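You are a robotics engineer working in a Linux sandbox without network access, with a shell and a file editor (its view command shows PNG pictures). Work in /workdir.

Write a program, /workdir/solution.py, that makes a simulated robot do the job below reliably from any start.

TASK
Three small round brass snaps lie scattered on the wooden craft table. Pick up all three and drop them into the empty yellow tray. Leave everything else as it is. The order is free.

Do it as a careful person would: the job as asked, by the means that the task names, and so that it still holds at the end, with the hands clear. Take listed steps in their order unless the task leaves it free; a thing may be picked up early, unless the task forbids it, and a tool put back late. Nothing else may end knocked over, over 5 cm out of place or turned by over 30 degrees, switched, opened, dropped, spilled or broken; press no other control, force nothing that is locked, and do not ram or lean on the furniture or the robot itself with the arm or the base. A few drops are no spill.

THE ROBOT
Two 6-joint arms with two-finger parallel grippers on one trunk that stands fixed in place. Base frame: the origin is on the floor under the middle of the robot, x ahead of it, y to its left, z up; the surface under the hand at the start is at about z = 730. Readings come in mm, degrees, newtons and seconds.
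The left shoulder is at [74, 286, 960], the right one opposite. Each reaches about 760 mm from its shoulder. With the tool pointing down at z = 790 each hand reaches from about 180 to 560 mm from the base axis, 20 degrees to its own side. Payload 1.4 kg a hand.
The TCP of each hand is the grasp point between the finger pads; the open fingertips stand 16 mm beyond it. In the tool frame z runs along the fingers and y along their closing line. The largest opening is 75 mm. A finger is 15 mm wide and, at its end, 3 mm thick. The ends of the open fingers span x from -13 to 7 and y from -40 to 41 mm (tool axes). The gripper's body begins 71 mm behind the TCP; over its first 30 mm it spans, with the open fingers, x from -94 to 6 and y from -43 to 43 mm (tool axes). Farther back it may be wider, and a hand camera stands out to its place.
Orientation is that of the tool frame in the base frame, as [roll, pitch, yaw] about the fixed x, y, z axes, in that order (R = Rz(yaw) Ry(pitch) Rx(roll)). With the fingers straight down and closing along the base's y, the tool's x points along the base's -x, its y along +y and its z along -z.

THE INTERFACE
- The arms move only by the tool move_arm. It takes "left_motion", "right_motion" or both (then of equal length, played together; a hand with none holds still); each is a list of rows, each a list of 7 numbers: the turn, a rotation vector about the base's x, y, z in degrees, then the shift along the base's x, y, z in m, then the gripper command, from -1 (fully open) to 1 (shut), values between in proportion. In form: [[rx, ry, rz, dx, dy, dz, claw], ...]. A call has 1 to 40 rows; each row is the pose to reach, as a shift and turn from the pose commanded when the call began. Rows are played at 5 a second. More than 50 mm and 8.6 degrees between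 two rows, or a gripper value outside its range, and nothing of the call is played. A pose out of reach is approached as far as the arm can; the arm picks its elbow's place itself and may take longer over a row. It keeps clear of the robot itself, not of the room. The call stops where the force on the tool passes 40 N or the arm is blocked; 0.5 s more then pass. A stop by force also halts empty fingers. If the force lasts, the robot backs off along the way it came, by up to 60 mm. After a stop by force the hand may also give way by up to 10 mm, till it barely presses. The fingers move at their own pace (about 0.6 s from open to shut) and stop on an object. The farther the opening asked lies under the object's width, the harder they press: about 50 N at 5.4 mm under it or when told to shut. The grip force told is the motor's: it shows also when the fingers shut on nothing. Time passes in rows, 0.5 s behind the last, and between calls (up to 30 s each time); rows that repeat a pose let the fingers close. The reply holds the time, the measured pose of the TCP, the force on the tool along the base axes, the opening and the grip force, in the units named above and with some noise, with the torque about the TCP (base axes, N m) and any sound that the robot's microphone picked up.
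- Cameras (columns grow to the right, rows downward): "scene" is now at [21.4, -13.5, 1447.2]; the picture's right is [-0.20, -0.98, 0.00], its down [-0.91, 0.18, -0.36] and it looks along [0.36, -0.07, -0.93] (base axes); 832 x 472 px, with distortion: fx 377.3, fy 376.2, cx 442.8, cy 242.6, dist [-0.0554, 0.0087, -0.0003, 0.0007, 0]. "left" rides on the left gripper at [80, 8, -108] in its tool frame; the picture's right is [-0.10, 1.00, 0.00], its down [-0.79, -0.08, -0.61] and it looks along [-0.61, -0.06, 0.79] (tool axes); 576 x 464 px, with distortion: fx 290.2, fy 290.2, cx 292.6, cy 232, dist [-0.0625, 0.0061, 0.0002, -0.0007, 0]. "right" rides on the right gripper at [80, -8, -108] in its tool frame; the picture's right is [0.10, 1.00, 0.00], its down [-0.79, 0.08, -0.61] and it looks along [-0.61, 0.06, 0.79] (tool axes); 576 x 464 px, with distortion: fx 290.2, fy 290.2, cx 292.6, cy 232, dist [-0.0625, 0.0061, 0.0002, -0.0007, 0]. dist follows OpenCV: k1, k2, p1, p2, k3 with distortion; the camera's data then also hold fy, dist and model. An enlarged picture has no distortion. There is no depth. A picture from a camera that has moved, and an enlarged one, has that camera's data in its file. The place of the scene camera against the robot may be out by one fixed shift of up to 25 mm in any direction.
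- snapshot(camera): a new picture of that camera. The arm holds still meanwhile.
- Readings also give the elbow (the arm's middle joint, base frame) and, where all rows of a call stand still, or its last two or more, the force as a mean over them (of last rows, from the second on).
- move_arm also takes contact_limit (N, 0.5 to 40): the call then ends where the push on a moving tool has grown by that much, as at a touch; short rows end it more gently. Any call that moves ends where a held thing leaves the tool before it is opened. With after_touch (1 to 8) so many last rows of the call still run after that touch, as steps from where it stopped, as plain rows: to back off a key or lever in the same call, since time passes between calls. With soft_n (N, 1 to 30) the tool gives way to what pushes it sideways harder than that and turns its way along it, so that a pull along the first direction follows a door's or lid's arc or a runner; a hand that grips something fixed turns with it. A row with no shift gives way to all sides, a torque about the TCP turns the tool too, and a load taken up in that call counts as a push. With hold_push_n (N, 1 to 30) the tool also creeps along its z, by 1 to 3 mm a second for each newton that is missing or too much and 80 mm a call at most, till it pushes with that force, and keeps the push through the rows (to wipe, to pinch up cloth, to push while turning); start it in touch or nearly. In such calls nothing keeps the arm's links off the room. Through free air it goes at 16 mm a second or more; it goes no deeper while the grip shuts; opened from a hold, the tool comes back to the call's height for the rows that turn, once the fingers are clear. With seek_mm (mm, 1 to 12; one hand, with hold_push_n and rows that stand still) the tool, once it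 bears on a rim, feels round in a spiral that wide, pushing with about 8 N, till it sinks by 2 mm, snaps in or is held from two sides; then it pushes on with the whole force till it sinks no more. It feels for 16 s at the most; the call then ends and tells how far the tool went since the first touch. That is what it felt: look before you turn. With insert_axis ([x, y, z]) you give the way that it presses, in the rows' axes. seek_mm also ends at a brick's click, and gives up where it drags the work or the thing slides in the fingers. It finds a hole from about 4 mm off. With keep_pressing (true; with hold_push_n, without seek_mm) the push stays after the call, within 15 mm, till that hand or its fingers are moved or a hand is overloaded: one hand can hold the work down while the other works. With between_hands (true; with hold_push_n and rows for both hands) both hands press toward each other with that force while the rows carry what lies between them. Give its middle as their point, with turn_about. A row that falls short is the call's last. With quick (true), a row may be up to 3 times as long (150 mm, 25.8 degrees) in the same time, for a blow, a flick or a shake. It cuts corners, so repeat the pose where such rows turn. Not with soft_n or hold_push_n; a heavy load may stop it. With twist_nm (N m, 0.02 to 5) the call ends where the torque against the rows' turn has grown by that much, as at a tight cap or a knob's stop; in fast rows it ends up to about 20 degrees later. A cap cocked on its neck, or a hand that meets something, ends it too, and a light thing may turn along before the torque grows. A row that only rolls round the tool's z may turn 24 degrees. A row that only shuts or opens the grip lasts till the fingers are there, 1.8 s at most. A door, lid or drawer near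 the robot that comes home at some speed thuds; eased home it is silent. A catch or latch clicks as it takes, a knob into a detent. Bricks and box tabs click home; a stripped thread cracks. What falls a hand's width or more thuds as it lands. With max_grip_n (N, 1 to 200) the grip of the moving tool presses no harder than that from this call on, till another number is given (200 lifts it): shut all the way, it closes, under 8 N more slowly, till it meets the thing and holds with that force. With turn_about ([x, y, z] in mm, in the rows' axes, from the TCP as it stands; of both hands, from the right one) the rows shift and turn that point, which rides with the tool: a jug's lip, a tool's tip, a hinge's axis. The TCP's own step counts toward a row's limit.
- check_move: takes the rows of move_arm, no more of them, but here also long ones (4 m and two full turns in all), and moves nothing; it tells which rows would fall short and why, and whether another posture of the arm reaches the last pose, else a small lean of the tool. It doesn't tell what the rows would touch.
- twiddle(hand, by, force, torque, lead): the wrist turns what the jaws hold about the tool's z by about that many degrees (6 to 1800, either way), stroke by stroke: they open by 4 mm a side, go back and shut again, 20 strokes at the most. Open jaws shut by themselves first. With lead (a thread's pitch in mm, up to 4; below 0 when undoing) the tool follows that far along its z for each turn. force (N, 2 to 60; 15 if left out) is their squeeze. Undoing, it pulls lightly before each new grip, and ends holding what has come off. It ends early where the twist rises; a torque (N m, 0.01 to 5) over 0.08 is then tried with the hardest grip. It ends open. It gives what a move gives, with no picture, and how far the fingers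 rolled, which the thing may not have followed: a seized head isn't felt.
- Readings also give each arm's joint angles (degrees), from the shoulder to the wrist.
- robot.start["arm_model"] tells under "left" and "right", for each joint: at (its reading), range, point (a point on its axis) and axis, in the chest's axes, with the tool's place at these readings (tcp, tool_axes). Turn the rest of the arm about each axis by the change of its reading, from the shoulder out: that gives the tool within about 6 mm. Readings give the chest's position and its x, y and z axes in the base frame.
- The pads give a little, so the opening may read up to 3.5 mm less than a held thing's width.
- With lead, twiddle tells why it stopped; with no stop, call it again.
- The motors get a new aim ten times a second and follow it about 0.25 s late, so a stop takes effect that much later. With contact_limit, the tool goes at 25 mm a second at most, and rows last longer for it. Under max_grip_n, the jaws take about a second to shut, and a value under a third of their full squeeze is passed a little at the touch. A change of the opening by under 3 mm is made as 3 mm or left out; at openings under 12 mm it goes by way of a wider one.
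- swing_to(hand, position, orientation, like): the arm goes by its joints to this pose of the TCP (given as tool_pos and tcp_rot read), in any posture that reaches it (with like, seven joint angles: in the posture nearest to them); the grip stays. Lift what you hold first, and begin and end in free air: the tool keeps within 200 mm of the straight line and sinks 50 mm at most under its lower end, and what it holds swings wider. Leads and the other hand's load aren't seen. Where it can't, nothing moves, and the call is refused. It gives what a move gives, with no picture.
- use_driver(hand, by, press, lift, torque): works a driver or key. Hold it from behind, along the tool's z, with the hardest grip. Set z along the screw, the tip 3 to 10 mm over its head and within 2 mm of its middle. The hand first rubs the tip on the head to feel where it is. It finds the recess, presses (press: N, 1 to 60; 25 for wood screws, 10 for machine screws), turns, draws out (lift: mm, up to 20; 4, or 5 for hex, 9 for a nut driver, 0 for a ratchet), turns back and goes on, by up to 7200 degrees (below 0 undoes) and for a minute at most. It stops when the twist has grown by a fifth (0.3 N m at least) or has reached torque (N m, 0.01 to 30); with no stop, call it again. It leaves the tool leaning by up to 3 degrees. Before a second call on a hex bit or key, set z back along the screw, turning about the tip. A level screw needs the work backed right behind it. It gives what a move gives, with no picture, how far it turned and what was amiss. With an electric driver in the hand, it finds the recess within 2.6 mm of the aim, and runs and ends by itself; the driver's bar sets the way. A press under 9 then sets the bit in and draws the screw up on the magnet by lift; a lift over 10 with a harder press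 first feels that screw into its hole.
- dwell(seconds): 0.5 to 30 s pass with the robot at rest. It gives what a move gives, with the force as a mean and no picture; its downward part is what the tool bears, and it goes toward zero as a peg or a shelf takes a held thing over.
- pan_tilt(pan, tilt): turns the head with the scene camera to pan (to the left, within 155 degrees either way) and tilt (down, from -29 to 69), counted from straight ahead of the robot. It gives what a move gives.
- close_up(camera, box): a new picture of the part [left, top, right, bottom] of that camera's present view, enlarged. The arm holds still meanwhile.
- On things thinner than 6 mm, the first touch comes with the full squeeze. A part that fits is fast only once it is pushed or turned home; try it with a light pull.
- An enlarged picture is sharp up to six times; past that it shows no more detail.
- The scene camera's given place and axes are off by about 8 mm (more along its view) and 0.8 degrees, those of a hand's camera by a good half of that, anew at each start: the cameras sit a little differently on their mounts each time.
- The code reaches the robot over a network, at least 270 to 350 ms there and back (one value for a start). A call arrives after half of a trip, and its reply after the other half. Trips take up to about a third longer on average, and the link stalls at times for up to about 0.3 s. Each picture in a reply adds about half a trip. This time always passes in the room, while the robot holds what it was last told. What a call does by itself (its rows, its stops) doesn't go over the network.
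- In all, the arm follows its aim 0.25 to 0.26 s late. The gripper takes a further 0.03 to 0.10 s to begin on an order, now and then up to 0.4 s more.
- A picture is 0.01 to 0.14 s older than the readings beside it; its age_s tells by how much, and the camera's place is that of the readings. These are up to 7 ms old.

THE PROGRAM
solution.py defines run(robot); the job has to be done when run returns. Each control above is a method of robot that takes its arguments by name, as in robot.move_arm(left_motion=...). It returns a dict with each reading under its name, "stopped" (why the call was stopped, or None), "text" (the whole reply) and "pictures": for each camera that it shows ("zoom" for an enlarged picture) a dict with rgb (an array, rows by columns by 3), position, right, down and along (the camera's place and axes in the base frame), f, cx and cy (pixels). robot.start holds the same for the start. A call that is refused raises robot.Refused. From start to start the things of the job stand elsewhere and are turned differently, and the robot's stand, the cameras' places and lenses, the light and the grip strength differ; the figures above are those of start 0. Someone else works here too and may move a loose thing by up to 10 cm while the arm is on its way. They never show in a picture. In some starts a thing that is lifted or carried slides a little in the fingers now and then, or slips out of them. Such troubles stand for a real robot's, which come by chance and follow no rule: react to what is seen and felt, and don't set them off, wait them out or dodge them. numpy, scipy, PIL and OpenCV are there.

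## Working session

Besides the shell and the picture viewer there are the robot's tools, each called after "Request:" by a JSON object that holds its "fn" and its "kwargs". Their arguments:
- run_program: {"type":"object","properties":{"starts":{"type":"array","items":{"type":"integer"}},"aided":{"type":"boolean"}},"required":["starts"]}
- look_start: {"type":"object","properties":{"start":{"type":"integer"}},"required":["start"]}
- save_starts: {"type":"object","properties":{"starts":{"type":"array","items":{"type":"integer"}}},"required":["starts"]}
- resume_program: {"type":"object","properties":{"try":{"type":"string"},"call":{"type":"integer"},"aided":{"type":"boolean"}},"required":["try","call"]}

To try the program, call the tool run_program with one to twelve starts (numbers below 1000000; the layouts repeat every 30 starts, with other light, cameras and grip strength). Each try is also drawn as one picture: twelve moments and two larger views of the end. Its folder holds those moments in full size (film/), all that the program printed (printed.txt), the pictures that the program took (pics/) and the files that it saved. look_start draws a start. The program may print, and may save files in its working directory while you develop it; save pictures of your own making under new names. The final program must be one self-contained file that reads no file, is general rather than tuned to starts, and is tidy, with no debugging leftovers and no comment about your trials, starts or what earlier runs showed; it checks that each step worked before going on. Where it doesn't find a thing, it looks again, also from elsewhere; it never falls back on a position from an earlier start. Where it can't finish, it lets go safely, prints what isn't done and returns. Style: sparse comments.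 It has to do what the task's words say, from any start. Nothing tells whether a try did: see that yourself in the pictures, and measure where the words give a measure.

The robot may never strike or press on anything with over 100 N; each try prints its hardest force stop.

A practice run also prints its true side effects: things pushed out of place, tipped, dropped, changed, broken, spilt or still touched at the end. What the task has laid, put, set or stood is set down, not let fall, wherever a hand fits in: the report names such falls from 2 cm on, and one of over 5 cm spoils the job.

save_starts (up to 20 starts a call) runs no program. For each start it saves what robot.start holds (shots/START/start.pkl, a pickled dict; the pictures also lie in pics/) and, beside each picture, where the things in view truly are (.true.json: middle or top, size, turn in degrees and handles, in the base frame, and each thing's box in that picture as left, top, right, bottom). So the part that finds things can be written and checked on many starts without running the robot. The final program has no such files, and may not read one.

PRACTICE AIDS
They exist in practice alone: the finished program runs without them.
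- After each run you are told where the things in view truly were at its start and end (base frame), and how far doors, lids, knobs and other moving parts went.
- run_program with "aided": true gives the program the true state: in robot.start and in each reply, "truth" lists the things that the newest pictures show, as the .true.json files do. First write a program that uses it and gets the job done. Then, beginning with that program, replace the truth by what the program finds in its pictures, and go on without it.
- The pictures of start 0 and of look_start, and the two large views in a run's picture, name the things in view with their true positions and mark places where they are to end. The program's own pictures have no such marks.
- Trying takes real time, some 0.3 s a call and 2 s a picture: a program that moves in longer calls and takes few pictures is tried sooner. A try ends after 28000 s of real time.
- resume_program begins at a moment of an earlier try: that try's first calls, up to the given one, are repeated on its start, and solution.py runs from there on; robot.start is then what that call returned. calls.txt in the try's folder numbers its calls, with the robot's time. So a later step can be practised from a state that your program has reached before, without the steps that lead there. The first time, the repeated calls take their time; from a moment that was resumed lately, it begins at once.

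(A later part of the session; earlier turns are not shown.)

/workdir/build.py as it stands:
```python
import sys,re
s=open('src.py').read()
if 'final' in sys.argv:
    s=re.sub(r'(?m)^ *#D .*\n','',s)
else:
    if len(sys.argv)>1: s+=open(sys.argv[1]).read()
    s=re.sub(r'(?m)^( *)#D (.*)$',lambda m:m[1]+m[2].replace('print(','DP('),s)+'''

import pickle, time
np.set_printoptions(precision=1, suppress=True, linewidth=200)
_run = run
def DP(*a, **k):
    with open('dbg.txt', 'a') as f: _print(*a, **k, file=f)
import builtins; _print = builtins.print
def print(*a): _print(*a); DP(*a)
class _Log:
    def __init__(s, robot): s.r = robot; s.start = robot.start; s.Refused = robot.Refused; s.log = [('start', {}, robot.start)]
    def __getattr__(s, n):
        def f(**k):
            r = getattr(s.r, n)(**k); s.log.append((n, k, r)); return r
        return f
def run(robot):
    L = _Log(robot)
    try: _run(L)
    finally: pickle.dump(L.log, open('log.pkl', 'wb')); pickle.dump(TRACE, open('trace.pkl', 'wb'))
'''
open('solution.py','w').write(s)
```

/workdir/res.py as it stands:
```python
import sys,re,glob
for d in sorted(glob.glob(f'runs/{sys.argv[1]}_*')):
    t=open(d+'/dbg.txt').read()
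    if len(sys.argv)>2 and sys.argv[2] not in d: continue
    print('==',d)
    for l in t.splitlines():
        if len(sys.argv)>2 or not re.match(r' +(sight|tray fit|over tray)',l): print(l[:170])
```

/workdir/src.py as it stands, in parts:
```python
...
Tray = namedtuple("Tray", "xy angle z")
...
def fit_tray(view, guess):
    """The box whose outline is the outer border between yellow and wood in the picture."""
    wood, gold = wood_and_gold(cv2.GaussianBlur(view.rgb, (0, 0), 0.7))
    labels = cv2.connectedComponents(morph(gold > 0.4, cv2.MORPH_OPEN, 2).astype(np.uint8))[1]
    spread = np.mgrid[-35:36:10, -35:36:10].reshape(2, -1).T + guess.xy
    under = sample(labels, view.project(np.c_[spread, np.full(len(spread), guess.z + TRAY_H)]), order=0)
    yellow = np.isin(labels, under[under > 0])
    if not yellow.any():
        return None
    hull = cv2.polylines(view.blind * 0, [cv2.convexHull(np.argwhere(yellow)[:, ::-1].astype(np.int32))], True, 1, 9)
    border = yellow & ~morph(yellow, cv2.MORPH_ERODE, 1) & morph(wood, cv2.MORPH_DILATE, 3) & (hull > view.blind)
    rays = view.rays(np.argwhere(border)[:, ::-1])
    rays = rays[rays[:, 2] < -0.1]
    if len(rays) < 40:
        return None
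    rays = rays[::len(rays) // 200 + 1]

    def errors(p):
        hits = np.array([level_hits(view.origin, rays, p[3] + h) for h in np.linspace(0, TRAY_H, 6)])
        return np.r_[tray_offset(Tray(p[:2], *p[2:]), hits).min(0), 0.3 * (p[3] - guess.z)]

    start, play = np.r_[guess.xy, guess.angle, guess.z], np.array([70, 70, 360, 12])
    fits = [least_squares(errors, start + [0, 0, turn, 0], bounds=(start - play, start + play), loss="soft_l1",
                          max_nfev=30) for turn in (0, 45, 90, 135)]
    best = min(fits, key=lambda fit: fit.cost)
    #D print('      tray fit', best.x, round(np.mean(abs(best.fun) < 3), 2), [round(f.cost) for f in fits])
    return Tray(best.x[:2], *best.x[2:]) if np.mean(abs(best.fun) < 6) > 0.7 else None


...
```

Request:
{"fn": "run_program", "kwargs": {"starts": [6,7,8,9,10,12]}}

```text
start 6: the program ran to its end; ended at 137 s after 83 calls; force stops 0; side effects: none; picture: runs/011_start6/film.png
truly, at the start (base frame, mm): brass snap middle [391.0, 254.0, 732.0], turned 146.0 degrees; badge tray middle [479.0, -49.0, 742.0], turned -7.0 degrees; brass snap middle [512.0, -277.0, 732.0], turned -76.0 degrees; brass snap middle [317.0, -165.0, 732.0], turned 115.0 degrees; badge shell middle [626.0, 116.0, 736.0], turned 0.0 degrees; badge shell middle [625.0, 185.0, 736.0], turned 0.0 degrees; shell tray middle [660.0, 150.0, 740.0], turned -90.0 degrees; plotter pen middle [650.0, -50.0, 763.0], turned 0.0 degrees; pen cup middle [650.0, -50.0, 745.0], turned 0.0 degrees; badge shell middle [695.0, 114.0, 736.0], turned 0.0 degrees; pin back middle [625.0, -215.0, 736.0], turned 0.0 degrees; badge shell middle [696.0, 184.0, 736.0], turned 0.0 degrees; empty bobbin middle [646.0, 323.0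, 740.0], turned 0.0 degrees
truly, at the end (base frame, mm): brass snap middle [507.0, -42.0, 736.0], turned 119.0 degrees; badge tray middle [479.0, -49.0, 742.0], turned -7.0 degrees; brass snap middle [484.0, -63.0, 736.0], turned -43.0 degrees; brass snap middle [453.0, -59.0, 736.0], turned 115.0 degrees; thread cone middle [630.0, 550.0, 762.0], turned 0.0 degrees; leather tag middle [631.0, -510.0, 731.0], turned 8.0 degrees; leather tag middle [631.0, -455.0, 731.0], turned 4.0 degrees; leather tag middle [631.0, -400.0, 731.0], turned 0.0 degrees; full bobbin middle [645.0, 418.0, 740.0], turned 0.0 degrees; empty bobbin middle [645.0, 370.0, 740.0], turned 0.0 degrees; label roll middle [640.0, -680.0, 758.0], turned 0.0 degrees; pin back middle [626.0, -284.0, 736.0], turned 0.0 degrees; empty bobbin middle [646.0, 323.0, 740.0], turned 0.0 degrees; bobbin tray middle [670.0, 370.0, 737.0], turned -90.0 degrees; thread cone middle [705.0, 550.0, 762.0], turned 0.0 degrees; full bobbin middle [697.0, 418.0, 740.0], turned 0.0 degrees
Done: the snaps are in the tray.

start 7: the program ran to its end; ended at 146 s after 85 calls; force stops 0; side effects: none; picture: runs/011_start7/film.png
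truly, at the start (base frame, mm): brass snap middle [440.0, 233.0, 732.0], turned -36.0 degrees; badge tray middle [533.0, 2.0, 742.0], turned 70.0 degrees; brass snap middle [387.0, -245.0, 732.0], turned 162.0 degrees; brass snap middle [418.0, -326.0, 732.0], turned -151.0 degrees; plotter pen middle [650.0, 0.0, 763.0], turned 0.0 degrees; pin back middle [625.0, -165.0, 736.0], turned 0.0 degrees; badge shell middle [626.0, 166.0, 736.0], turned 0.0 degrees; pin back middle [626.0, -234.0, 736.0], turned 0.0 degrees
truly, at the end (base frame, mm): brass snap middle [547.0, -4.0, 736.0], turned -57.0 degrees; badge tray middle [533.0, 2.0, 742.0], turned 70.0 degrees; brass snap middle [531.0, 32.0, 736.0], turned -175.0 degrees; brass snap middle [515.0, -16.0, 736.0], turned -125.0 degrees; thread cone middle [630.0, 600.0, 762.0], turned 0.0 degrees; full bobbin middle [645.0, 468.0, 740.0], turned 0.0 degrees; leather tag middle [631.0, -460.0, 731.0], turned 8.0 degrees; empty bobbin middle [645.0, 420.0, 740.0], turned 0.0 degrees; leather tag middle [631.0, -405.0, 731.0], turned 4.0 degrees; empty bobbin middle [646.0, 373.0, 740.0], turned 0.0 degrees; label roll middle [640.0, -630.0, 758.0], turned 0.0 degrees; leather tag middle [631.0, -350.0, 731.0], turned 0.0 degrees; bobbin tray middle [670.0, 420.0, 737.0], turned -90.0 degrees; full bobbin middle [697.0, 468.0, 740.0], turned 0.0 degrees; full bobbin middle [696.0, 419.0, 740.0], turned 0.0 degrees; empty bobbin middle [695.0, 371.0, 740.0], turned 0.0 degrees
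Done: the snaps are in the tray.

start 8: the program ran to its end; ended at 139 s after 83 calls; force stops 0; side effects: none; picture: runs/011_start8/film.png
truly, at the start (base frame, mm): brass snap middle [524.0, 210.0, 732.0], turned 79.0 degrees; badge tray middle [369.0, 64.0, 742.0], turned -109.0 degrees; brass snap middle [464.0, -219.0, 732.0], turned 34.0 degrees; brass snap middle [389.0, -304.0, 732.0], turned 17.0 degrees; pin back middle [626.0, -184.0, 736.0], turned 0.0 degrees; pin back middle [625.0, -115.0, 736.0], turned 0.0 degrees; leather tag middle [631.0, -300.0, 731.0], turned 0.0 degrees; pin back tray middle [660.0, -150.0, 740.0], turned -90.0 degrees; pin back middle [695.0, -186.0, 736.0], turned 0.0 degrees; leather tag middle [631.0, -410.0, 731.0], turned 8.0 degrees; pin back middle [696.0, -116.0, 736.0], turned 0.0 degrees; plotter pen middle [650.0, 50.0, 763.0], turned 0.0 degrees; empty bobbin middle [646.0, 423.0, 740.0], turned 0.0 degrees; empty bobbin middle [645.0, 470.0, 740.0], turned 0.0 degrees; full bobbin middle [645.0, 518.0, 740.0], turned 0.0 degrees
truly, at the end (base frame, mm): brass snap middle [358.0, 68.0, 736.0], turned 51.0 degrees; badge tray middle [369.0, 64.0, 742.0], turned -109.0 degrees; brass snap middle [389.0, 86.0, 736.0], turned 75.0 degrees; brass snap middle [371.0, 39.0, 736.0], turned 71.0 degrees; leather tag middle [631.0, -410.0, 731.0], turned 8.0 degrees; label roll middle [640.0, -580.0, 758.0], turned 0.0 degrees; empty bobbin middle [645.0, 470.0, 740.0], turned 0.0 degrees; full bobbin middle [645.0, 518.0, 740.0], turned 0.0 degrees; empty bobbin middle [646.0, 423.0, 740.0], turned 0.0 degrees; leather tag middle [631.0, -355.0, 731.0], turned 4.0 degrees; thread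 cone middle [630.0, 650.0, 762.0], turned 0.0 degrees; bobbin tray middle [670.0, 470.0, 737.0], turned -90.0 degrees; leather tag middle [631.0, -300.0, 731.0], turned 0.0 degrees; badge shell middle [625.0, 285.0, 736.0], turned 0.0 degrees; full bobbin middle [696.0, 469.0, 740.0], turned 0.0 degrees; full bobbin middle [697.0, 518.0, 740.0], turned 0.0 degrees
Done: the snaps are in the tray.

start 9: the program ran to its end; ended at 139 s after 85 calls; force stops 0; side effects: none; picture: runs/011_start9/film.png
truly, at the start (base frame, mm): brass snap middle [512.0, 230.0, 732.0], turned 146.0 degrees; badge tray middle [457.0, -54.0, 742.0], turned 37.0 degrees; brass snap middle [505.0, -263.0, 732.0], turned 93.0 degrees; brass snap middle [452.0, -172.0, 732.0], turned -9.0 degrees; pin back middle [676.0, -234.0, 736.0], turned 0.0 degrees; pin back middle [675.0, -165.0, 736.0], turned 0.0 degrees
truly, at the end (base frame, mm): brass snap middle [487.0, -49.0, 736.0], turned 119.0 degrees; badge tray middle [457.0, -54.0, 742.0], turned 37.0 degrees; brass snap middle [443.0, -78.0, 736.0], turned 119.0 degrees; brass snap middle [449.0, -42.0, 736.0], turned 88.0 degrees; leather tag middle [681.0, -460.0, 731.0], turned 8.0 degrees; thread cone middle [680.0, 600.0, 762.0], turned 0.0 degrees; leather tag middle [681.0, -405.0, 731.0], turned 4.0 degrees; full bobbin middle [695.0, 468.0, 740.0], turned 0.0 degrees; empty bobbin middle [695.0, 420.0, 740.0], turned 0.0 degrees; leather tag middle [681.0, -350.0, 731.0], turned 0.0 degrees; label roll middle [690.0, -630.0, 758.0], turned 0.0 degrees; empty bobbin middle [696.0, 373.0, 740.0], turned 0.0 degrees
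Done: the snaps are in the tray.

start 10: the program ran to its end; ended at 158 s after 98 calls; force stops 0; side effects: none; picture: runs/011_start10/film.png
truly, at the start (base frame, mm): brass snap middle [329.0, 148.0, 732.0], turned -72.0 degrees; badge tray middle [369.0, -131.0, 742.0], turned -41.0 degrees; brass snap middle [500.0, -337.0, 732.0], turned 64.0 degrees; brass snap middle [339.0, -367.0, 732.0], turned -138.0 degrees; plotter pen middle [650.0, -50.0, 763.0], turned 0.0 degrees; badge shell middle [626.0, 116.0, 736.0], turned 0.0 degrees; pin back middle [626.0, -284.0, 736.0], turned 0.0 degrees; pin back middle [625.0, -215.0, 736.0], turned 0.0 degrees; pen cup middle [650.0, -50.0, 745.0], turned 0.0 degrees; leather tag middle [631.0, -400.0, 731.0], turned 0.0 degrees; badge shell middle [625.0, 185.0, 736.0], turned 0.0 degrees
truly, at the end (base frame, mm): brass snap middle [398.0, -141.0, 736.0], turned -94.0 degrees; badge tray middle [369.0, -131.0, 742.0], turned -41.0 degrees; brass snap middle [362.0, -138.0, 736.0], turned 96.0 degrees; brass snap middle [359.0, -102.0, 736.0], turned -76.0 degrees; thread cone middle [630.0, 550.0, 762.0], turned 0.0 degrees; leather tag middle [631.0, -510.0, 731.0], turned 8.0 degrees; leather tag middle [631.0, -455.0, 731.0], turned 4.0 degrees; leather tag middle [631.0, -400.0, 731.0], turned 0.0 degrees; full bobbin middle [645.0, 418.0, 740.0], turned 0.0 degrees; empty bobbin middle [645.0, 370.0, 740.0], turned 0.0 degrees; empty bobbin middle [646.0, 323.0, 740.0], turned 0.0 degrees; label roll middle [640.0, -680.0, 758.0], turned 0.0 degrees; bobbin tray middle [670.0, 370.0, 737.0], turned -90.0 degrees; pin back middle [626.0, -284.0, 736.0], turned 0.0 degrees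; thread cone middle [705.0, 550.0, 762.0], turned 0.0 degrees; full bobbin middle [697.0, 418.0, 740.0], turned 0.0 degrees
Trying again: the snap has gone from under the hand
Done: the snaps are in the tray.

start 12: the program ran to its end; ended at 162 s after 94 calls; force stops 0; side effects: none; picture: runs/011_start12/film.png
truly, at the start (base frame, mm): brass snap middle [386.0, 127.0, 732.0], turned -13.0 degrees; badge tray middle [508.0, 27.0, 742.0], turned 77.0 degrees; brass snap middle [532.0, -206.0, 732.0], turned 101.0 degrees; brass snap middle [541.0, -174.0, 732.0], turned -5.0 degrees; badge shell middle [676.0, 166.0, 736.0], turned 0.0 degrees; badge shell middle [675.0, 235.0, 736.0], turned 0.0 degrees; plotter pen middle [700.0, 0.0, 763.0], turned 0.0 degrees
truly, at the end (base frame, mm): brass snap middle [517.0, -1.0, 736.0], turned -12.0 degrees; badge tray middle [508.0, 27.0, 742.0], turned 77.0 degrees; brass snap middle [498.0, 32.0, 736.0], turned 125.0 degrees; brass snap middle [522.0, 45.0, 736.0], turned -12.0 degrees; leather tag middle [681.0, -460.0, 731.0], turned 8.0 degrees; thread cone middle [680.0, 600.0, 762.0], turned 0.0 degrees; full bobbin middle [695.0, 468.0, 740.0], turned 0.0 degrees; leather tag middle [681.0, -405.0, 731.0], turned 4.0 degrees; empty bobbin middle [695.0, 420.0, 740.0], turned 0.0 degrees; label roll middle [690.0, -630.0, 758.0], turned 0.0 degrees; empty bobbin middle [696.0, 373.0, 740.0], turned 0.0 degrees; leather tag middle [681.0, -350.0, 731.0], turned 0.0 degrees
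truly, parts that move: badge press ram slides from 0 (shut) to 36 (open) mm: -0 at the start, -0 to -0 on the way, -0 at the end; badge press die table slides from 0 (shut) to 100 (open) mm: 0 at the start, 0 to 0 on the way, 0 at the end
Trying again: the snap has gone from under the hand
Done: the snaps are in the tray.
```

```bash
cd /workdir; python3 res.py 011 | cut -c1-130
```

```text
== runs/011_start10
   in tray []
survey 0 [[341.0, -357.5], [497.0, -327.5], [327.5, 143.5]] 0
   shift right None
   shift right [  6.1  -2.2 -10.8]
   shift right [  6.4  -1.7 -10.6]
grasp right [ 341.  -357.5] 0 10 -> [ 335.  -364.5] 0 10
Trying again: the snap has gone from under the hand
   in tray [0.33]
survey 0 [[356.0, -422.0], [498.5, -327.5], [327.5, 143.5]] 0
   shift left [ 2.6 -1.7  3.6]
   shift left [ 2.  -1.7  3.3]
grasp left [327.5 143.5] 0 10 -> [326.5 143.5] 0 10
   touch [-0.5  0.   0.7] [-1.0, 0.7, 5.2]
   soft 23.0 shut 22.7 23.6 [0.  0.1] 0.7
   down [ 0.6 -1.   8.7] 22.7
   in tray [0.82, 0.33]
survey 0 [[356.0, -422.0], [497.0, -327.5]] 1
grasp right [ 356. -422.] 0 10 -> [ 354. -431.] 0 10
   touch [0.3 0.7 0.9] [1.7, -2.1, 5.2]
   soft 21.9 shut 21.3 22.8 [0.1 1.9] 0.9
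   down [ 0.3 -0.1  5.1] 21.3
   in tray [0.84, 0.83, 0.35]
survey 0 [[498.5, -327.5]] 2
grasp right [ 498.5 -327.5] 0 10 -> [ 500.5 -334.5] 0 10
   touch [0.5 0.5 1.1] [-1.0, 0.6, 4.5]
   soft 21.6 shut 21.3 22.5 [0.3 0.5] 1.1
   down [0.2 1.1 5.5] 21.3
   in tray [0.83, 0.81, 0.66, 0.37]
survey 0 [] 3
Done: the snaps are in the tray.
== runs/011_start12
   in tray []
survey 0 [[405.5, 136.0], [560.0, -164.0], [551.0, -197.0]] 0
   shift left [ 4.2 -0.3 -0.4]
   shift left [ 4.4  0.3 -0.1]
grasp left [405.5 136. ] 0 10 -> [384.5 119. ] 0 10
Trying again: the snap has gone from under the hand
   in tray []
survey 0 [[429.5, 80.5], [551.0, -197.0], [560.0, -164.0]] 0
grasp left [429.5  80.5] 0 10 -> [410.5  68.5] 0 15
   touch [-0.1  0.4  1. ] [2.2, -1.6, 4.3]
   soft 21.7 shut 21.3 21.9 [-0.1 -1.3] 0.7
   down [1.1 0.6 7.5] 21.3
   in tray [0.66]
survey 0 [[560.0, -164.0], [551.0, -197.0]] 1
   shift right [-5.1 -1.2  5.6]
   shift right [-4.9 -1.2  5.3]
grasp right [ 551. -197.] 30 15 -> [ 532. -176.] 30 10
   touch [ 0.5 -1.   0.7] [2.1, 1.1, 2.9]
   soft 23.0 shut 22.4 21.9 [ 0.7 -1.3] 0.5
   down [ 0.8 -0.5  8.1] 22.4
   in tray [0.87, 0.66]
survey 0 [[551.0, -197.0]] 2
grasp right [ 551. -197.] 0 15 -> [ 533. -208.] 0 15
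   touch [-0.2  0.6  0.5] [-8.1, -1.5, 2.6]
   soft 23.0 shut 22.6 21.7 [0.1 0.1] 0.6
   down [ 0.3 -0.3  6.8] 22.6
   in tray [0.88, 0.83, 0.66]
survey 0 [] 3
Done: the snaps are in the tray.
== runs/011_start6
   in tray []
survey 0 [[309.5, -158.0], [380.0, 263.5], [507.5, -269.0]] 0
   shift right [ 2.6  3.9 -4. ]
   shift right [ 2.8  3.7 -4.4]
grasp right [ 309.5 -158. ] 0 10 -> [ 317.5 -158. ] 0 10
   touch [0.2 0.1 0.7] [2.6, 0.1, 7.8]
   soft 22.9 shut 22.6 23.4 [0.2 0.1] 0.7
   down [ 0.6 -0.7  6. ] 22.6
   in tray [0.63]
survey 0 [[380.0, 263.5], [507.5, -269.0]] 1
   shift left [-1.6  1.2 -3.3]
   shift left [-2.   1.  -3.4]
grasp left [380.  263.5] 0 10 -> [387.  252.5] 0 10
   touch [-0.9  0.4  1. ] [-3.5, -0.4, 3.4]
   soft 21.7 shut 21.1 23.0 [-0.9  2.7] 0.8
   down [-1.2  0.3  6.3] 21.1
   in tray [0.88, 0.64]
survey 0 [[507.5, -270.5]] 2
grasp right [ 507.5 -270.5] 0 10 -> [ 512.5 -277.5] 0 10
   touch [ 1.7 -0.2  0.7] [-0.3, -0.3, 2.3]
   soft 22.6 shut 22.3 23.0 [ 2.3 -1.2] 0.5
   down [1.6 2.3 8. ] 21.1
   in tray [0.85, 0.6, 0.57, 0.32]
survey 0 [] 3
Done: the snaps are in the tray.
== runs/011_start7
   in tray []
survey 0 [[396.5, -335.0], [422.0, 227.5], [365.0, -252.5]] 0
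   shift right [ 4.2 -5.2 -7.7]
   shift right [ 4.  -5.1 -7.7]
grasp right [ 365.  -252.5] 0 10 -> [ 376.  -241.5] 0 10
   touch [-0.9 -0.2  1.7] [-2.2, 0.1, 4.0]
   soft 22.6 shut 22.2 21.4 [-0.7 -0.3] 1.7
   down [-0.8 -0.6  6.2] 22.1
   in tray [0.88]
survey 0 [[396.5, -335.0], [422.0, 227.5]] 1
grasp right [ 396.5 -335. ] 0 10 -> [ 419.5 -326. ] 0 10
   touch [-1.9  0.   1.5] [-2.9, 0.7, 5.1]
   soft 21.7 shut 21.4 21.9 [-0.5 -0.1] 1.4
   down [-0.7  0.4  5.4] 21.4
   in tray [0.89, 0.76]
survey 0 [[422.0, 227.5]] 2
   shift left [ 3.7  1.  -3.2]
   shift left [ 3.9  1.1 -3.4]
grasp left [422.  227.5] 0 10 -> [448.  229.5] 0 10
   touch [-0.2  0.2  0.3] [-0.4, 0.9, 5.7]
   soft 21.6 shut 21.4 21.6 [ 0.1 -1. ] 0.3
   down [ 0.6 -0.5  7.1] 21.4
   in tray [0.89, 0.87, 0.74]
survey 0 [] 3
Done: the snaps are in the tray.
== runs/011_start8
   in tray []
survey 0 [[398.0, -290.0], [527.0, 212.5], [471.5, -206.0]] 0
   shift right [-2.4  2.3  4.7]
   shift right [-2.1  2.5  5. ]
grasp right [ 398. -290.] 0 10 -> [ 393. -303.] 0 10
   touch [-2.8  0.1  0.5] [-0.9, 0.3, 4.3]
   soft 21.5 shut 21.2 25.8 [-1.8 -0.9] 0.5
   down [-0.3 -0.8  5.1] 21.2
   in tray [0.87]
survey 0 [[527.0, 212.5], [471.5, -206.0]] 1
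grasp right [ 471.5 -206. ] 0 10 -> [ 466.5 -214. ] 0 10
   touch [0.4 0.6 0.5] [-2.0, 0.0, 3.9]
   soft 21.5 shut 21.0 25.7 [ 0.3 -0.8] 0.5
   down [ 0.4 -1.1  6.2] 21.0
   in tray [0.89, 0.88]
survey 0 [[527.0, 212.5]] 2
   shift left [ 2.8  1.3 -4.3]
   shift left [ 3.2  1.  -4.2]
grasp left [527.  212.5] 0 10 -> [523.  211.5] 0 10
   touch [0.7 0.6 1.2] [1.9, 0.5, 3.0]
   soft 23.0 shut 22.8 24.8 [0.7 0.5] 1.2
   down [-0.5  0.5  6.1] 22.8
   in tray [0.9, 0.87, 0.84]
survey 0 [] 3
Done: the snaps are in the tray.
== runs/011_start9
   in tray []
survey 0 [[525.5, 235.0], [519.5, -260.0], [465.5, -168.5]] 0
   shift right [ 0.7 -3.3 -1.9]
   shift right [ 0.9 -3.2 -1.7]
grasp right [ 519.5 -260. ] 0 10 -> [ 504.5 -257. ] 0 10
   touch [0.3 0.4 0.8] [-3.6, -1.0, 3.6]
   soft 23.0 shut 22.4 25.5 [0.1 0.5] 0.9
   down [-1.1  1.3  8.1] 22.4
   in tray [0.85]
survey 0 [[525.5, 235.0], [465.5, -168.5]] 1
   shift left [ 6.   1.6 -9.4]
   shift left [ 5.7  0.9 -9.7]
grasp left [525.5 235. ] 0 10 -> [516.5 228. ] 0 10
   touch [-0.1 -1.1  0.6] [0.7, -1.4, 3.4]
   soft 21.4 shut 21.1 26.7 [ 0.3 -0.6] 0.3
   down [-0.6 -0.2  7.6] 21.1
   in tray [0.86, 0.85]
survey 0 [[465.5, -168.5]] 2
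grasp right [ 465.5 -168.5] -80 10 -> [ 457.5 -172.5] -80 10
   touch [-0.1 -0.   0.4] [0.9, -0.7, 3.4]
   soft 23.0 shut 22.7 20.5 [0.7 1.1] 0.6
   down [0.1 0.2 5.7] 22.7
   in tray [0.91, 0.86, 0.84]
survey 0 [] 3
Done: the snaps are in the tray.
```

```bash
cd /workdir && python3 - <<'E'
s=open('src.py').read()
a="    return Tray(best.x[:2], *best.x[2:]) if np.mean"
assert a in s
s=s.replace(a,"    return Tray(best.x[:2], best.x[2] % 180, best.x[3]) if np.mean")
open('src.py','w').write(s)
E
python3 build.py
cat > res.py <<'E'
import sys,re,glob,numpy as np
for d in sorted(glob.glob(f'runs/{sys.argv[1]}_*'),key=lambda d:int(d.split('start')[1])):
    t=open(d+'/dbg.txt').read()
    if len(sys.argv)>2:
        if d.endswith(sys.argv[2]): print('\n'.join(l[:170] for l in t.splitlines() if 'tray fit' not in l or len(sys.argv)>3))
        continue
    f=lambda pat:[np.array(m.split(),float) for m in re.findall(pat,t)]
    T=np.array(f(r'touch \[(.*?)\]'));D=np.array(f(r'down \[(.*?)\]'))
    print(d[5:],'touches',len(T),'max',abs(T).max(0),'down',D[:,2],'agree',min(map(float,re.findall(r'\] ([\d.]+) slant',t))),'open',re.findall(r'shut (\S+)',t),re.findall(r'down .*\] (\S+)',t),re.findall(r'in tray (.*)',t)[-1],'looks',max(re.findall(r'survey (\d+)',t)),'cal',t.count('shift'),[g for g in re.findall(r'-> \[.*\] (.*)',t) if g!='0 10'])
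    for l in re.findall(r'(?m)(?:Trying|Not done|   set aside).*$',t): print('     ',l[:200])
E
```

```text
(no output)
```

Request:
{"fn": "run_program", "kwargs": {"starts": [13,14,15,16,17,18,19,20,22,23,24,25]}}

```text
start 13: the program ran to its end; ended at 152 s after 87 calls; force stops 0; side effects: none; picture: runs/012_start13/film.png
truly, at the start (base frame, mm): brass snap middle [470.0, 166.0, 732.0], turned 57.0 degrees; badge tray middle [481.0, 52.0, 742.0], turned 29.0 degrees; brass snap middle [532.0, -142.0, 732.0], turned -36.0 degrees; brass snap middle [422.0, -162.0, 732.0], turned 84.0 degrees; thread cone middle [730.0, 600.0, 762.0], turned 0.0 degrees
truly, at the end (base frame, mm): brass snap middle [512.0, 58.0, 740.0], turned 131.0 degrees; badge tray middle [482.0, 53.0, 742.0], turned 29.0 degrees; brass snap middle [515.0, 61.0, 736.0], turned -28.0 degrees; brass snap middle [466.0, 31.0, 736.0], turned 109.0 degrees
Done: the snaps are in the tray.

start 14: the program ran to its end; ended at 143 s after 85 calls; force stops 0; side effects: none; picture: runs/012_start14/film.png
truly, at the start (base frame, mm): brass snap middle [466.0, 290.0, 732.0], turned -56.0 degrees; badge tray middle [482.0, 30.0, 742.0], turned 18.0 degrees; brass snap middle [371.0, -168.0, 732.0], turned 143.0 degrees; brass snap middle [404.0, -126.0, 732.0], turned 33.0 degrees; badge shell middle [626.0, 166.0, 736.0], turned 0.0 degrees; badge shell middle [625.0, 235.0, 736.0], turned 0.0 degrees; shell tray middle [660.0, 200.0, 740.0], turned -90.0 degrees; plotter pen middle [650.0, 0.0, 763.0], turned 0.0 degrees; badge shell middle [695.0, 164.0, 736.0], turned 0.0 degrees; pen cup middle [650.0, 0.0, 745.0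], turned 0.0 degrees; badge shell middle [696.0, 234.0, 736.0], turned 0.0 degrees; pin back middle [625.0, -165.0, 736.0], turned 0.0 degrees; empty bobbin middle [646.0, 373.0, 740.0], turned 0.0 degrees; pin back middle [626.0, -234.0, 736.0], turned 0.0 degrees; empty bobbin middle [645.0, 420.0, 740.0], turned 0.0 degrees; pin back tray middle [660.0, -200.0, 740.0], turned -90.0 degrees
truly, at the end (base frame, mm): brass snap middle [479.0, 41.0, 736.0], turned -88.0 degrees; badge tray middle [482.0, 30.0, 742.0], turned 18.0 degrees; brass snap middle [463.0, 13.0, 736.0], turned 165.0 degrees; brass snap middle [509.0, 27.0, 736.0], turned 43.0 degrees; leather tag middle [631.0, -460.0, 731.0], turned 8.0 degrees; thread cone middle [630.0, 600.0, 762.0], turned 0.0 degrees; leather tag middle [631.0, -405.0, 731.0], turned 4.0 degrees; full bobbin middle [645.0, 468.0, 740.0], turned 0.0 degrees; empty bobbin middle [645.0, 420.0, 740.0], turned 0.0 degrees; leather tag middle [631.0, -350.0, 731.0], turned 0.0 degrees; label roll middle [640.0, -630.0, 758.0], turned 0.0 degrees; empty bobbin middle [646.0, 373.0, 740.0], turned 0.0 degrees; bobbin tray middle [670.0, 420.0, 737.0], turned -90.0 degrees; full bobbin middle [697.0, 468.0, 740.0], turned 0.0 degrees; full bobbin middle [696.0, 419.0, 740.0], turned 0.0 degrees; empty bobbin middle [695.0, 371.0, 740.0], turned 0.0 degrees
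Done: the snaps are in the tray.

start 15: the program ran to its end; ended at 136 s after 85 calls; force stops 0; side effects: none; picture: runs/012_start15/film.png
truly, at the start (base frame, mm): brass snap middle [430.0, 280.0, 732.0], turned -75.0 degrees; badge tray middle [408.0, 72.0, 742.0], turned -169.0 degrees; brass snap middle [461.0, -68.0, 732.0], turned 3.0 degrees; brass snap middle [474.0, -243.0, 732.0], turned -18.0 degrees; pin back middle [675.0, -165.0, 736.0], turned 0.0 degrees; pin back middle [676.0, -234.0, 736.0], turned 0.0 degrees; thread cone middle [680.0, 600.0, 762.0], turned 0.0 degrees; pin back tray middle [710.0, -200.0, 740.0], turned -90.0 degrees; plotter pen middle [700.0, 0.0, 763.0], turned 0.0 degrees; full bobbin middle [695.0, 468.0, 740.0], turned 0.0 degrees; pen cup middle [700.0, 0.0, 745.0], turned 0.0 degrees; empty bobbin middle [695.0, 420.0, 740.0], turned 0.0 degrees; pin back middle [746.0, -166.0, 736.0], turned 0.0 degrees; pin back middle [745.0, -236.0, 736.0], turned 0.0 degrees
truly, at the end (base frame, mm): brass snap middle [385.0, 52.0, 736.0], turned -104.0 degrees; badge tray middle [408.0, 72.0, 742.0], turned -169.0 degrees; brass snap middle [405.0, 85.0, 736.0], turned 23.0 degrees; brass snap middle [434.0, 65.0, 736.0], turned 19.0 degrees; leather tag middle [681.0, -460.0, 731.0], turned 8.0 degrees; thread cone middle [680.0, 600.0, 762.0], turned 0.0 degrees; leather tag middle [681.0, -405.0, 731.0], turned 4.0 degrees; full bobbin middle [695.0, 468.0, 740.0], turned 0.0 degrees; empty bobbin middle [695.0, 420.0, 740.0], turned 0.0 degrees; label roll middle [690.0, -630.0, 758.0], turned 0.0 degrees; leather tag middle [681.0, -350.0, 731.0], turned 0.0 degrees; empty bobbin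 middle [696.0, 373.0, 740.0], turned 0.0 degrees
Done: the snaps are in the tray.

start 16: the program ran to its end; ended at 136 s after 85 calls; force stops 0; side effects: none; picture: runs/012_start16/film.png
truly, at the start (base frame, mm): brass snap middle [544.0, 66.0, 732.0], turned -51.0 degrees; badge tray middle [497.0, -70.0, 742.0], turned -64.0 degrees; brass snap middle [588.0, -230.0, 732.0], turned 173.0 degrees; brass snap middle [544.0, -264.0, 732.0], turned -61.0 degrees; pin back middle [676.0, -284.0, 736.0], turned 0.0 degrees; pin back middle [675.0, -215.0, 736.0], turned 0.0 degrees
truly, at the end (base frame, mm): brass snap middle [490.0, -76.0, 736.0], turned -64.0 degrees; badge tray middle [497.0, -70.0, 742.0], turned -64.0 degrees; brass snap middle [501.0, -39.0, 736.0], turned -173.0 degrees; brass snap middle [520.0, -88.0, 736.0], turned -42.0 degrees; thread cone middle [680.0, 550.0, 762.0], turned 0.0 degrees; leather tag middle [681.0, -510.0, 731.0], turned 8.0 degrees; leather tag middle [681.0, -455.0, 731.0], turned 4.0 degrees; leather tag middle [681.0, -400.0, 731.0], turned 0.0 degrees; full bobbin middle [695.0, 418.0, 740.0], turned 0.0 degrees; empty bobbin middle [695.0, 370.0, 740.0], turned 0.0 degrees
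truly, parts that move: badge press ram slides from 0 (shut) to 36 (open) mm: -0 at the start, -0 to -0 on the way, -0 at the end; badge press die table slides from 0 (shut) to 100 (open) mm: 0 at the start, 0 to 0 on the way, 0 at the end
Done: the snaps are in the tray.

start 17: the program ran to its end; ended at 140 s after 86 calls; force stops 0; side effects: none; picture: runs/012_start17/film.png
truly, at the start (base frame, mm): brass snap middle [502.0, 94.0, 732.0], turned -69.0 degrees; badge tray middle [498.0, -50.0, 742.0], turned -4.0 degrees; brass snap middle [429.0, -293.0, 732.0], turned -154.0 degrees; brass snap middle [324.0, -163.0, 732.0], turned 19.0 degrees; thread cone middle [630.0, 550.0, 762.0], turned 0.0 degrees; full bobbin middle [645.0, 418.0, 740.0], turned 0.0 degrees; empty bobbin middle [645.0, 370.0, 740.0], turned 0.0 degrees; empty bobbin middle [646.0, 323.0, 740.0], turned 0.0 degrees; pin back middle [625.0, -215.0, 736.0], turned 0.0 degrees; bobbin tray middle [670.0, 370.0, 737.0], turned -90.0 degrees; pin back middle [626.0, -284.0, 736.0], turned 0.0 degrees; full bobbin middle [697.0, 418.0, 740.0], turned 0.0 degrees; full bobbin middle [696.0, 369.0, 740.0], turned 0.0 degrees; thread cone middle [705.0, 550.0, 762.0], turned 0.0 degrees; pin back tray middle [660.0, -250.0, 740.0], turned -90.0 degrees; empty bobbin middle [695.0, 321.0, 740.0], turned 0.0 degrees
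truly, at the end (base frame, mm): brass snap middle [502.0, -62.0, 736.0], turned -79.0 degrees; badge tray middle [498.0, -50.0, 742.0], turned -4.0 degrees; brass snap middle [472.0, -34.0, 736.0], turned -121.0 degrees; brass snap middle [525.0, -39.0, 736.0], turned 17.0 degrees; thread cone middle [630.0, 550.0, 762.0], turned 0.0 degrees; leather tag middle [631.0, -510.0, 731.0], turned 8.0 degrees; leather tag middle [631.0, -455.0, 731.0], turned 4.0 degrees; full bobbin middle [645.0, 418.0, 740.0], turned 0.0 degrees; leather tag middle [631.0, -400.0, 731.0], turned 0.0 degrees; empty bobbin middle [645.0, 370.0, 740.0], turned 0.0 degrees; label roll middle [640.0, -680.0, 758.0], turned 0.0 degrees; empty bobbin middle [646.0, 323.0, 740.0], turned 0.0 degrees; bobbin tray middle [670.0, 370.0, 737.0], turned -90.0 degrees; pin back middle [626.0, -284.0, 736.0], turned 0.0 degrees; full bobbin middle [697.0, 418.0, 740.0], turned 0.0 degrees; thread cone middle [705.0, 550.0, 762.0], turned 0.0 degrees
Done: the snaps are in the tray.

start 18: the program ran to its end; ended at 151 s after 94 calls; force stops 0; side effects: none; picture: runs/012_start18/film.png
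truly, at the start (base frame, mm): brass snap middle [582.0, 219.0, 732.0], turned -60.0 degrees; badge tray middle [502.0, -70.0, 742.0], turned -162.0 degrees; brass snap middle [410.0, -209.0, 732.0], turned 164.0 degrees; brass snap middle [516.0, -181.0, 732.0], turned 167.0 degrees; badge shell middle [676.0, 166.0, 736.0], turned 0.0 degrees; plotter pen middle [700.0, 0.0, 763.0], turned 0.0 degrees; pen cup middle [700.0, 0.0, 745.0], turned 0.0 degrees; badge shell middle [675.0, 235.0, 736.0], turned 0.0 degrees
truly, at the end (base frame, mm): brass snap middle [500.0, -59.0, 736.0], turned -107.0 degrees; badge tray middle [502.0, -70.0, 742.0], turned -162.0 degrees; brass snap middle [484.0, -86.0, 736.0], turned -168.0 degrees; brass snap middle [532.0, -73.0, 736.0], turned -176.0 degrees; leather tag middle [681.0, -460.0, 731.0], turned 8.0 degrees; leather tag middle [681.0, -405.0, 731.0], turned 4.0 degrees; thread cone middle [680.0, 600.0, 762.0], turned 0.0 degrees; full bobbin middle [695.0, 468.0, 740.0], turned 0.0 degrees; empty bobbin middle [695.0, 420.0, 740.0], turned 0.0 degrees; leather tag middle [681.0, -350.0, 731.0], turned 0.0 degrees; label roll middle [690.0, -630.0, 758.0], turned 0.0 degrees; empty bobbin middle [696.0, 373.0, 740.0], turned 0.0 degrees
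Trying again: the snap has gone from under the hand
Done: the snaps are in the tray.

start 19: the program ran to its end; ended at 150 s after 98 calls; force stops 0; side effects: none; picture: runs/012_start19/film.png
truly, at the start (base frame, mm): brass snap middle [475.0, 301.0, 732.0], turned -111.0 degrees; badge tray middle [433.0, -107.0, 742.0], turned -43.0 degrees; brass snap middle [504.0, -272.0, 732.0], turned -114.0 degrees; brass snap middle [395.0, -246.0, 732.0], turned 89.0 degrees; pin back middle [676.0, -234.0, 736.0], turned 0.0 degrees; full bobbin middle [695.0, 468.0, 740.0], turned 0.0 degrees; thread cone middle [680.0, 600.0, 762.0], turned 0.0 degrees; leather tag middle [681.0, -350.0, 731.0], turned 0.0 degrees; empty bobbin middle [695.0, 420.0, 740.0], turned 0.0 degrees; pin back middle [675.0, -165.0, 736.0], turned 0.0 degrees; empty bobbin middle [696.0, 373.0, 740.0], turned 0.0 degrees; bobbin tray middle [720.0, 420.0, 737.0], turned -90.0 degrees; pin back tray middle [710.0, -200.0, 740.0], turned -90.0 degrees; full bobbin middle [747.0, 468.0, 740.0], turned 0.0 degrees; full bobbin middle [746.0, 419.0, 740.0], turned 0.0 degrees; badge shell middle [675.0, 235.0, 736.0], turned 0.0 degrees
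truly, at the end (base frame, mm): brass snap middle [423.0, -80.0, 736.0], turned -158.0 degrees; badge tray middle [433.0, -107.0, 742.0], turned -43.0 degrees; brass snap middle [426.0, -114.0, 736.0], turned -82.0 degrees; brass snap middle [464.0, -114.0, 736.0], turned 102.0 degrees; thread cone middle [680.0, 600.0, 762.0], turned 0.0 degrees; leather tag middle [681.0, -460.0, 731.0], turned 8.0 degrees; full bobbin middle [695.0, 468.0, 740.0], turned 0.0 degrees; empty bobbin middle [695.0, 420.0, 740.0], turned 0.0 degrees; leather tag middle [681.0, -405.0, 731.0], turned 4.0 degrees; label roll middle [690.0, -630.0, 758.0], turned 0.0 degrees; empty bobbin middle [696.0, 373.0, 740.0], turned 0.0 degrees; leather tag middle [681.0, -350.0, 731.0], turned 0.0 degrees
Trying again: the snap has gone from under the hand
Done: the snaps are in the tray.

start 20: the program ran to its end; ended at 157 s after 94 calls; force stops 0; side effects: none; picture: runs/012_start20/film.png
truly, at the start (base frame, mm): brass snap middle [567.0, 236.0, 732.0], turned 74.0 degrees; badge tray middle [452.0, 108.0, 742.0], turned -142.0 degrees; brass snap middle [436.0, -175.0, 732.0], turned -121.0 degrees; brass snap middle [491.0, -104.0, 732.0], turned -108.0 degrees; pin back middle [675.0, -165.0, 736.0], turned 0.0 degrees; pin back middle [676.0, -234.0, 736.0], turned 0.0 degrees; pin back tray middle [710.0, -200.0, 740.0], turned -90.0 degrees; plotter pen middle [700.0, 0.0, 763.0], turned 0.0 degrees; leather tag middle [681.0, -350.0, 731.0], turned 0.0 degrees; pen cup middle [700.0, 0.0, 745.0], turned 0.0 degrees; pin back middle [746.0, -166.0, 736.0], turned 0.0 degrees
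truly, at the end (base frame, mm): brass snap middle [484.0, 109.0, 736.0], turned 53.0 degrees; badge tray middle [452.0, 108.0, 742.0], turned -142.0 degrees; brass snap middle [439.0, 84.0, 736.0], turned -95.0 degrees; brass snap middle [449.0, 122.0, 736.0], turned -66.0 degrees; thread cone middle [680.0, 600.0, 762.0], turned 0.0 degrees; leather tag middle [681.0, -460.0, 731.0], turned 8.0 degrees; full bobbin middle [695.0, 468.0, 740.0], turned 0.0 degrees; leather tag middle [681.0, -405.0, 731.0], turned 4.0 degrees; empty bobbin middle [695.0, 420.0, 740.0], turned 0.0 degrees; label roll middle [690.0, -630.0, 758.0], turned 0.0 degrees; leather tag middle [681.0, -350.0, 731.0], turned 0.0 degrees; empty bobbin middle [696.0, 373.0, 740.0], turned 0.0 degrees
truly, parts that move: badge press ram slides from 0 (shut) to 36 (open) mm: -0 at the start, -0 to -0 on the way, -0 at the end; badge press die table slides from 0 (shut) to 100 (open) mm: 0 at the start, 0 to 0 on the way, 0 at the end
Trying again: the snap has gone from under the hand
Done: the snaps are in the tray.

start 22: the program ran to its end; ended at 139 s after 85 calls; force stops 0; side effects: none; picture: runs/012_start22/film.png
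truly, at the start (base frame, mm): brass snap middle [536.0, 213.0, 732.0], turned -99.0 degrees; badge tray middle [455.0, -36.0, 742.0], turned 156.0 degrees; brass snap middle [538.0, -270.0, 732.0], turned -45.0 degrees; brass snap middle [535.0, -323.0, 732.0], turned 91.0 degrees; pin back middle [676.0, -234.0, 736.0], turned 0.0 degrees; pin back middle [675.0, -165.0, 736.0], turned 0.0 degrees
truly, at the end (base frame, mm): brass snap middle [486.0, -37.0, 736.0], turned -126.0 degrees; badge tray middle [455.0, -36.0, 742.0], turned 156.0 degrees; brass snap middle [451.0, -45.0, 736.0], turned -15.0 degrees; brass snap middle [438.0, -13.0, 736.0], turned 132.0 degrees; leather tag middle [681.0, -460.0, 731.0], turned 8.0 degrees; thread cone middle [680.0, 600.0, 762.0], turned 0.0 degrees; leather tag middle [681.0, -405.0, 731.0], turned 4.0 degrees; full bobbin middle [695.0, 468.0, 740.0], turned 0.0 degrees; empty bobbin middle [695.0, 420.0, 740.0], turned 0.0 degrees; leather tag middle [681.0, -350.0, 731.0], turned 0.0 degrees; label roll middle [690.0, -630.0, 758.0], turned 0.0 degrees; empty bobbin middle [696.0, 373.0, 740.0], turned 0.0 degrees
truly, parts that move: eyelet press ram slides from 0 (shut) to 31 (open) mm: -0 at the start, -0 to -0 on the way, -0 at the end
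Done: the snaps are in the tray.

start 23: the program ran to its end; ended at 142 s after 85 calls; force stops 0; side effects: none; picture: runs/012_start23/film.png
truly, at the start (base frame, mm): brass snap middle [578.0, 152.0, 732.0], turned 124.0 degrees; badge tray middle [522.0, -36.0, 742.0], turned 160.0 degrees; brass snap middle [531.0, -277.0, 732.0], turned -50.0 degrees; brass snap middle [503.0, -384.0, 732.0], turned 32.0 degrees; thread cone middle [680.0, 550.0, 762.0], turned 0.0 degrees; full bobbin middle [695.0, 418.0, 740.0], turned 0.0 degrees; empty bobbin middle [695.0, 370.0, 740.0], turned 0.0 degrees; empty bobbin middle [696.0, 323.0, 740.0], turned 0.0 degrees; bobbin tray middle [720.0, 370.0, 737.0], turned -90.0 degrees; full bobbin middle [747.0, 418.0, 740.0], turned 0.0 degrees; full bobbin middle [746.0, 369.0, 740.0], turned 0.0 degrees; thread cone middle [755.0, 550.0, 762.0], turned 0.0 degrees; empty bobbin middle [745.0, 321.0, 740.0], turned 0.0 degrees
truly, at the end (base frame, mm): brass snap middle [521.0, -50.0, 736.0], turned 104.0 degrees; badge tray middle [522.0, -36.0, 742.0], turned 160.0 degrees; brass snap middle [504.0, -15.0, 736.0], turned -21.0 degrees; brass snap middle [550.0, -34.0, 736.0], turned 69.0 degrees; thread cone middle [680.0, 550.0, 762.0], turned 0.0 degrees; leather tag middle [681.0, -510.0, 731.0], turned 8.0 degrees; leather tag middle [681.0, -455.0, 731.0], turned 4.0 degrees; leather tag middle [681.0, -400.0, 731.0], turned 0.0 degrees; full bobbin middle [695.0, 418.0, 740.0], turned 0.0 degrees; empty bobbin middle [695.0, 370.0, 740.0], turned 0.0 degrees; embroidery hoop middle [500.0, 850.0, 736.0], turned 0.0 degrees; label roll middle [690.0, -680.0, 758.0], turned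 0.0 degrees
Done: the snaps are in the tray.

start 24: the program ran to its end; ended at 139 s after 85 calls; force stops 0; side effects: none; picture: runs/012_start24/film.png
truly, at the start (base frame, mm): brass snap middle [445.0, 291.0, 732.0], turned 9.0 degrees; badge tray middle [459.0, -78.0, 742.0], turned -94.0 degrees; brass snap middle [570.0, -84.0, 732.0], turned -154.0 degrees; brass snap middle [370.0, -257.0, 732.0], turned 72.0 degrees; pin back middle [675.0, -165.0, 736.0], turned 0.0 degrees; pin back middle [676.0, -234.0, 736.0], turned 0.0 degrees; thread cone middle [680.0, 600.0, 762.0], turned 0.0 degrees; full bobbin middle [695.0, 468.0, 740.0], turned 0.0 degrees; empty bobbin middle [695.0, 420.0, 740.0], turned 0.0 degrees; pin back tray middle [710.0, -200.0, 740.0], turned -90.0 degrees; empty bobbin middle [696.0, 373.0, 740.0], turned 0.0 degrees; plotter pen middle [700.0, 0.0, 763.0], turned 0.0 degrees; bobbin tray middle [720.0, 420.0, 737.0], turned -90.0 degrees; pen cup middle [700.0, 0.0, 745.0], turned 0.0 degrees; pin back middle [746.0, -166.0, 736.0], turned 0.0 degrees; pin back middle [745.0, -236.0, 736.0], turned 0.0 degrees
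truly, at the end (base frame, mm): brass snap middle [476.0, -58.0, 736.0], turned -30.0 degrees; badge tray middle [459.0, -78.0, 742.0], turned -93.0 degrees; brass snap middle [454.0, -74.0, 736.0], turned -124.0 degrees; brass snap middle [472.0, -102.0, 736.0], turned 95.0 degrees; thread cone middle [680.0, 600.0, 762.0], turned 0.0 degrees; leather tag middle [681.0, -460.0, 731.0], turned 8.0 degrees; full bobbin middle [695.0, 468.0, 740.0], turned 0.0 degrees; empty bobbin middle [695.0, 420.0, 740.0], turned 0.0 degrees; leather tag middle [681.0, -405.0, 731.0], turned 4.0 degrees; empty bobbin middle [696.0, 373.0, 740.0], turned 0.0 degrees; leather tag middle [681.0, -350.0, 731.0], turned 0.0 degrees; label roll middle [690.0, -630.0, 758.0], turned 0.0 degrees; bobbin tray middle [720.0, 420.0, 737.0], turned -90.0 degrees
truly, parts that move: badge press ram slides from 0 (shut) to 36 (open) mm: -0 at the start, -0 to -0 on the way, -0 at the end; badge press die table slides from 0 (shut) to 100 (open) mm: 0 at the start, 0 to 0 on the way, 0 at the end
Done: the snaps are in the tray.

start 25: the program ran to its end; ended at 146 s after 93 calls; force stops 0; side effects: none; picture: runs/012_start25/film.png
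truly, at the start (base frame, mm): brass snap middle [453.0, 212.0, 732.0], turned 52.0 degrees; badge tray middle [467.0, 79.0, 742.0], turned 4.0 degrees; brass snap middle [479.0, -141.0, 732.0], turned -100.0 degrees; brass snap middle [446.0, -194.0, 732.0], turned -106.0 degrees; pin back middle [625.0, -115.0, 736.0], turned 0.0 degrees; pin back middle [626.0, -184.0, 736.0], turned 0.0 degrees; pin back tray middle [660.0, -150.0, 740.0], turned -90.0 degrees; leather tag middle [631.0, -300.0, 731.0], turned 0.0 degrees
truly, at the end (base frame, mm): brass snap middle [445.0, 64.0, 736.0], turned 35.0 degrees; badge tray middle [467.0, 79.0, 742.0], turned 4.0 degrees; brass snap middle [493.0, 71.0, 736.0], turned -78.0 degrees; brass snap middle [468.0, 94.0, 736.0], turned -65.0 degrees; leather tag middle [631.0, -410.0, 731.0], turned 8.0 degrees; label roll middle [640.0, -580.0, 758.0], turned 0.0 degrees; full bobbin middle [645.0, 518.0, 740.0], turned 0.0 degrees; empty bobbin middle [645.0, 470.0, 740.0], turned 0.0 degrees; empty bobbin middle [646.0, 423.0, 740.0], turned 0.0 degrees; thread cone middle [630.0, 650.0, 762.0], turned 0.0 degrees; leather tag middle [631.0, -355.0, 731.0], turned 4.0 degrees; bobbin tray middle [670.0, 470.0, 737.0], turned -90.0 degrees; leather tag middle [631.0, -300.0, 731.0], turned 0.0 degrees; badge shell middle [625.0, 285.0, 736.0], turned 0.0 degrees; full bobbin middle [697.0, 518.0, 740.0], turned 0.0 degrees; full bobbin middle [696.0, 469.0, 740.0], turned 0.0 degrees
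truly, parts that move: eyelet press ram slides from 0 (shut) to 31 (open) mm: -0 at the start, -0 to -0 on the way, -0 at the end
Trying again: the snap has gone from under the hand
Done: the snaps are in the tray.
```

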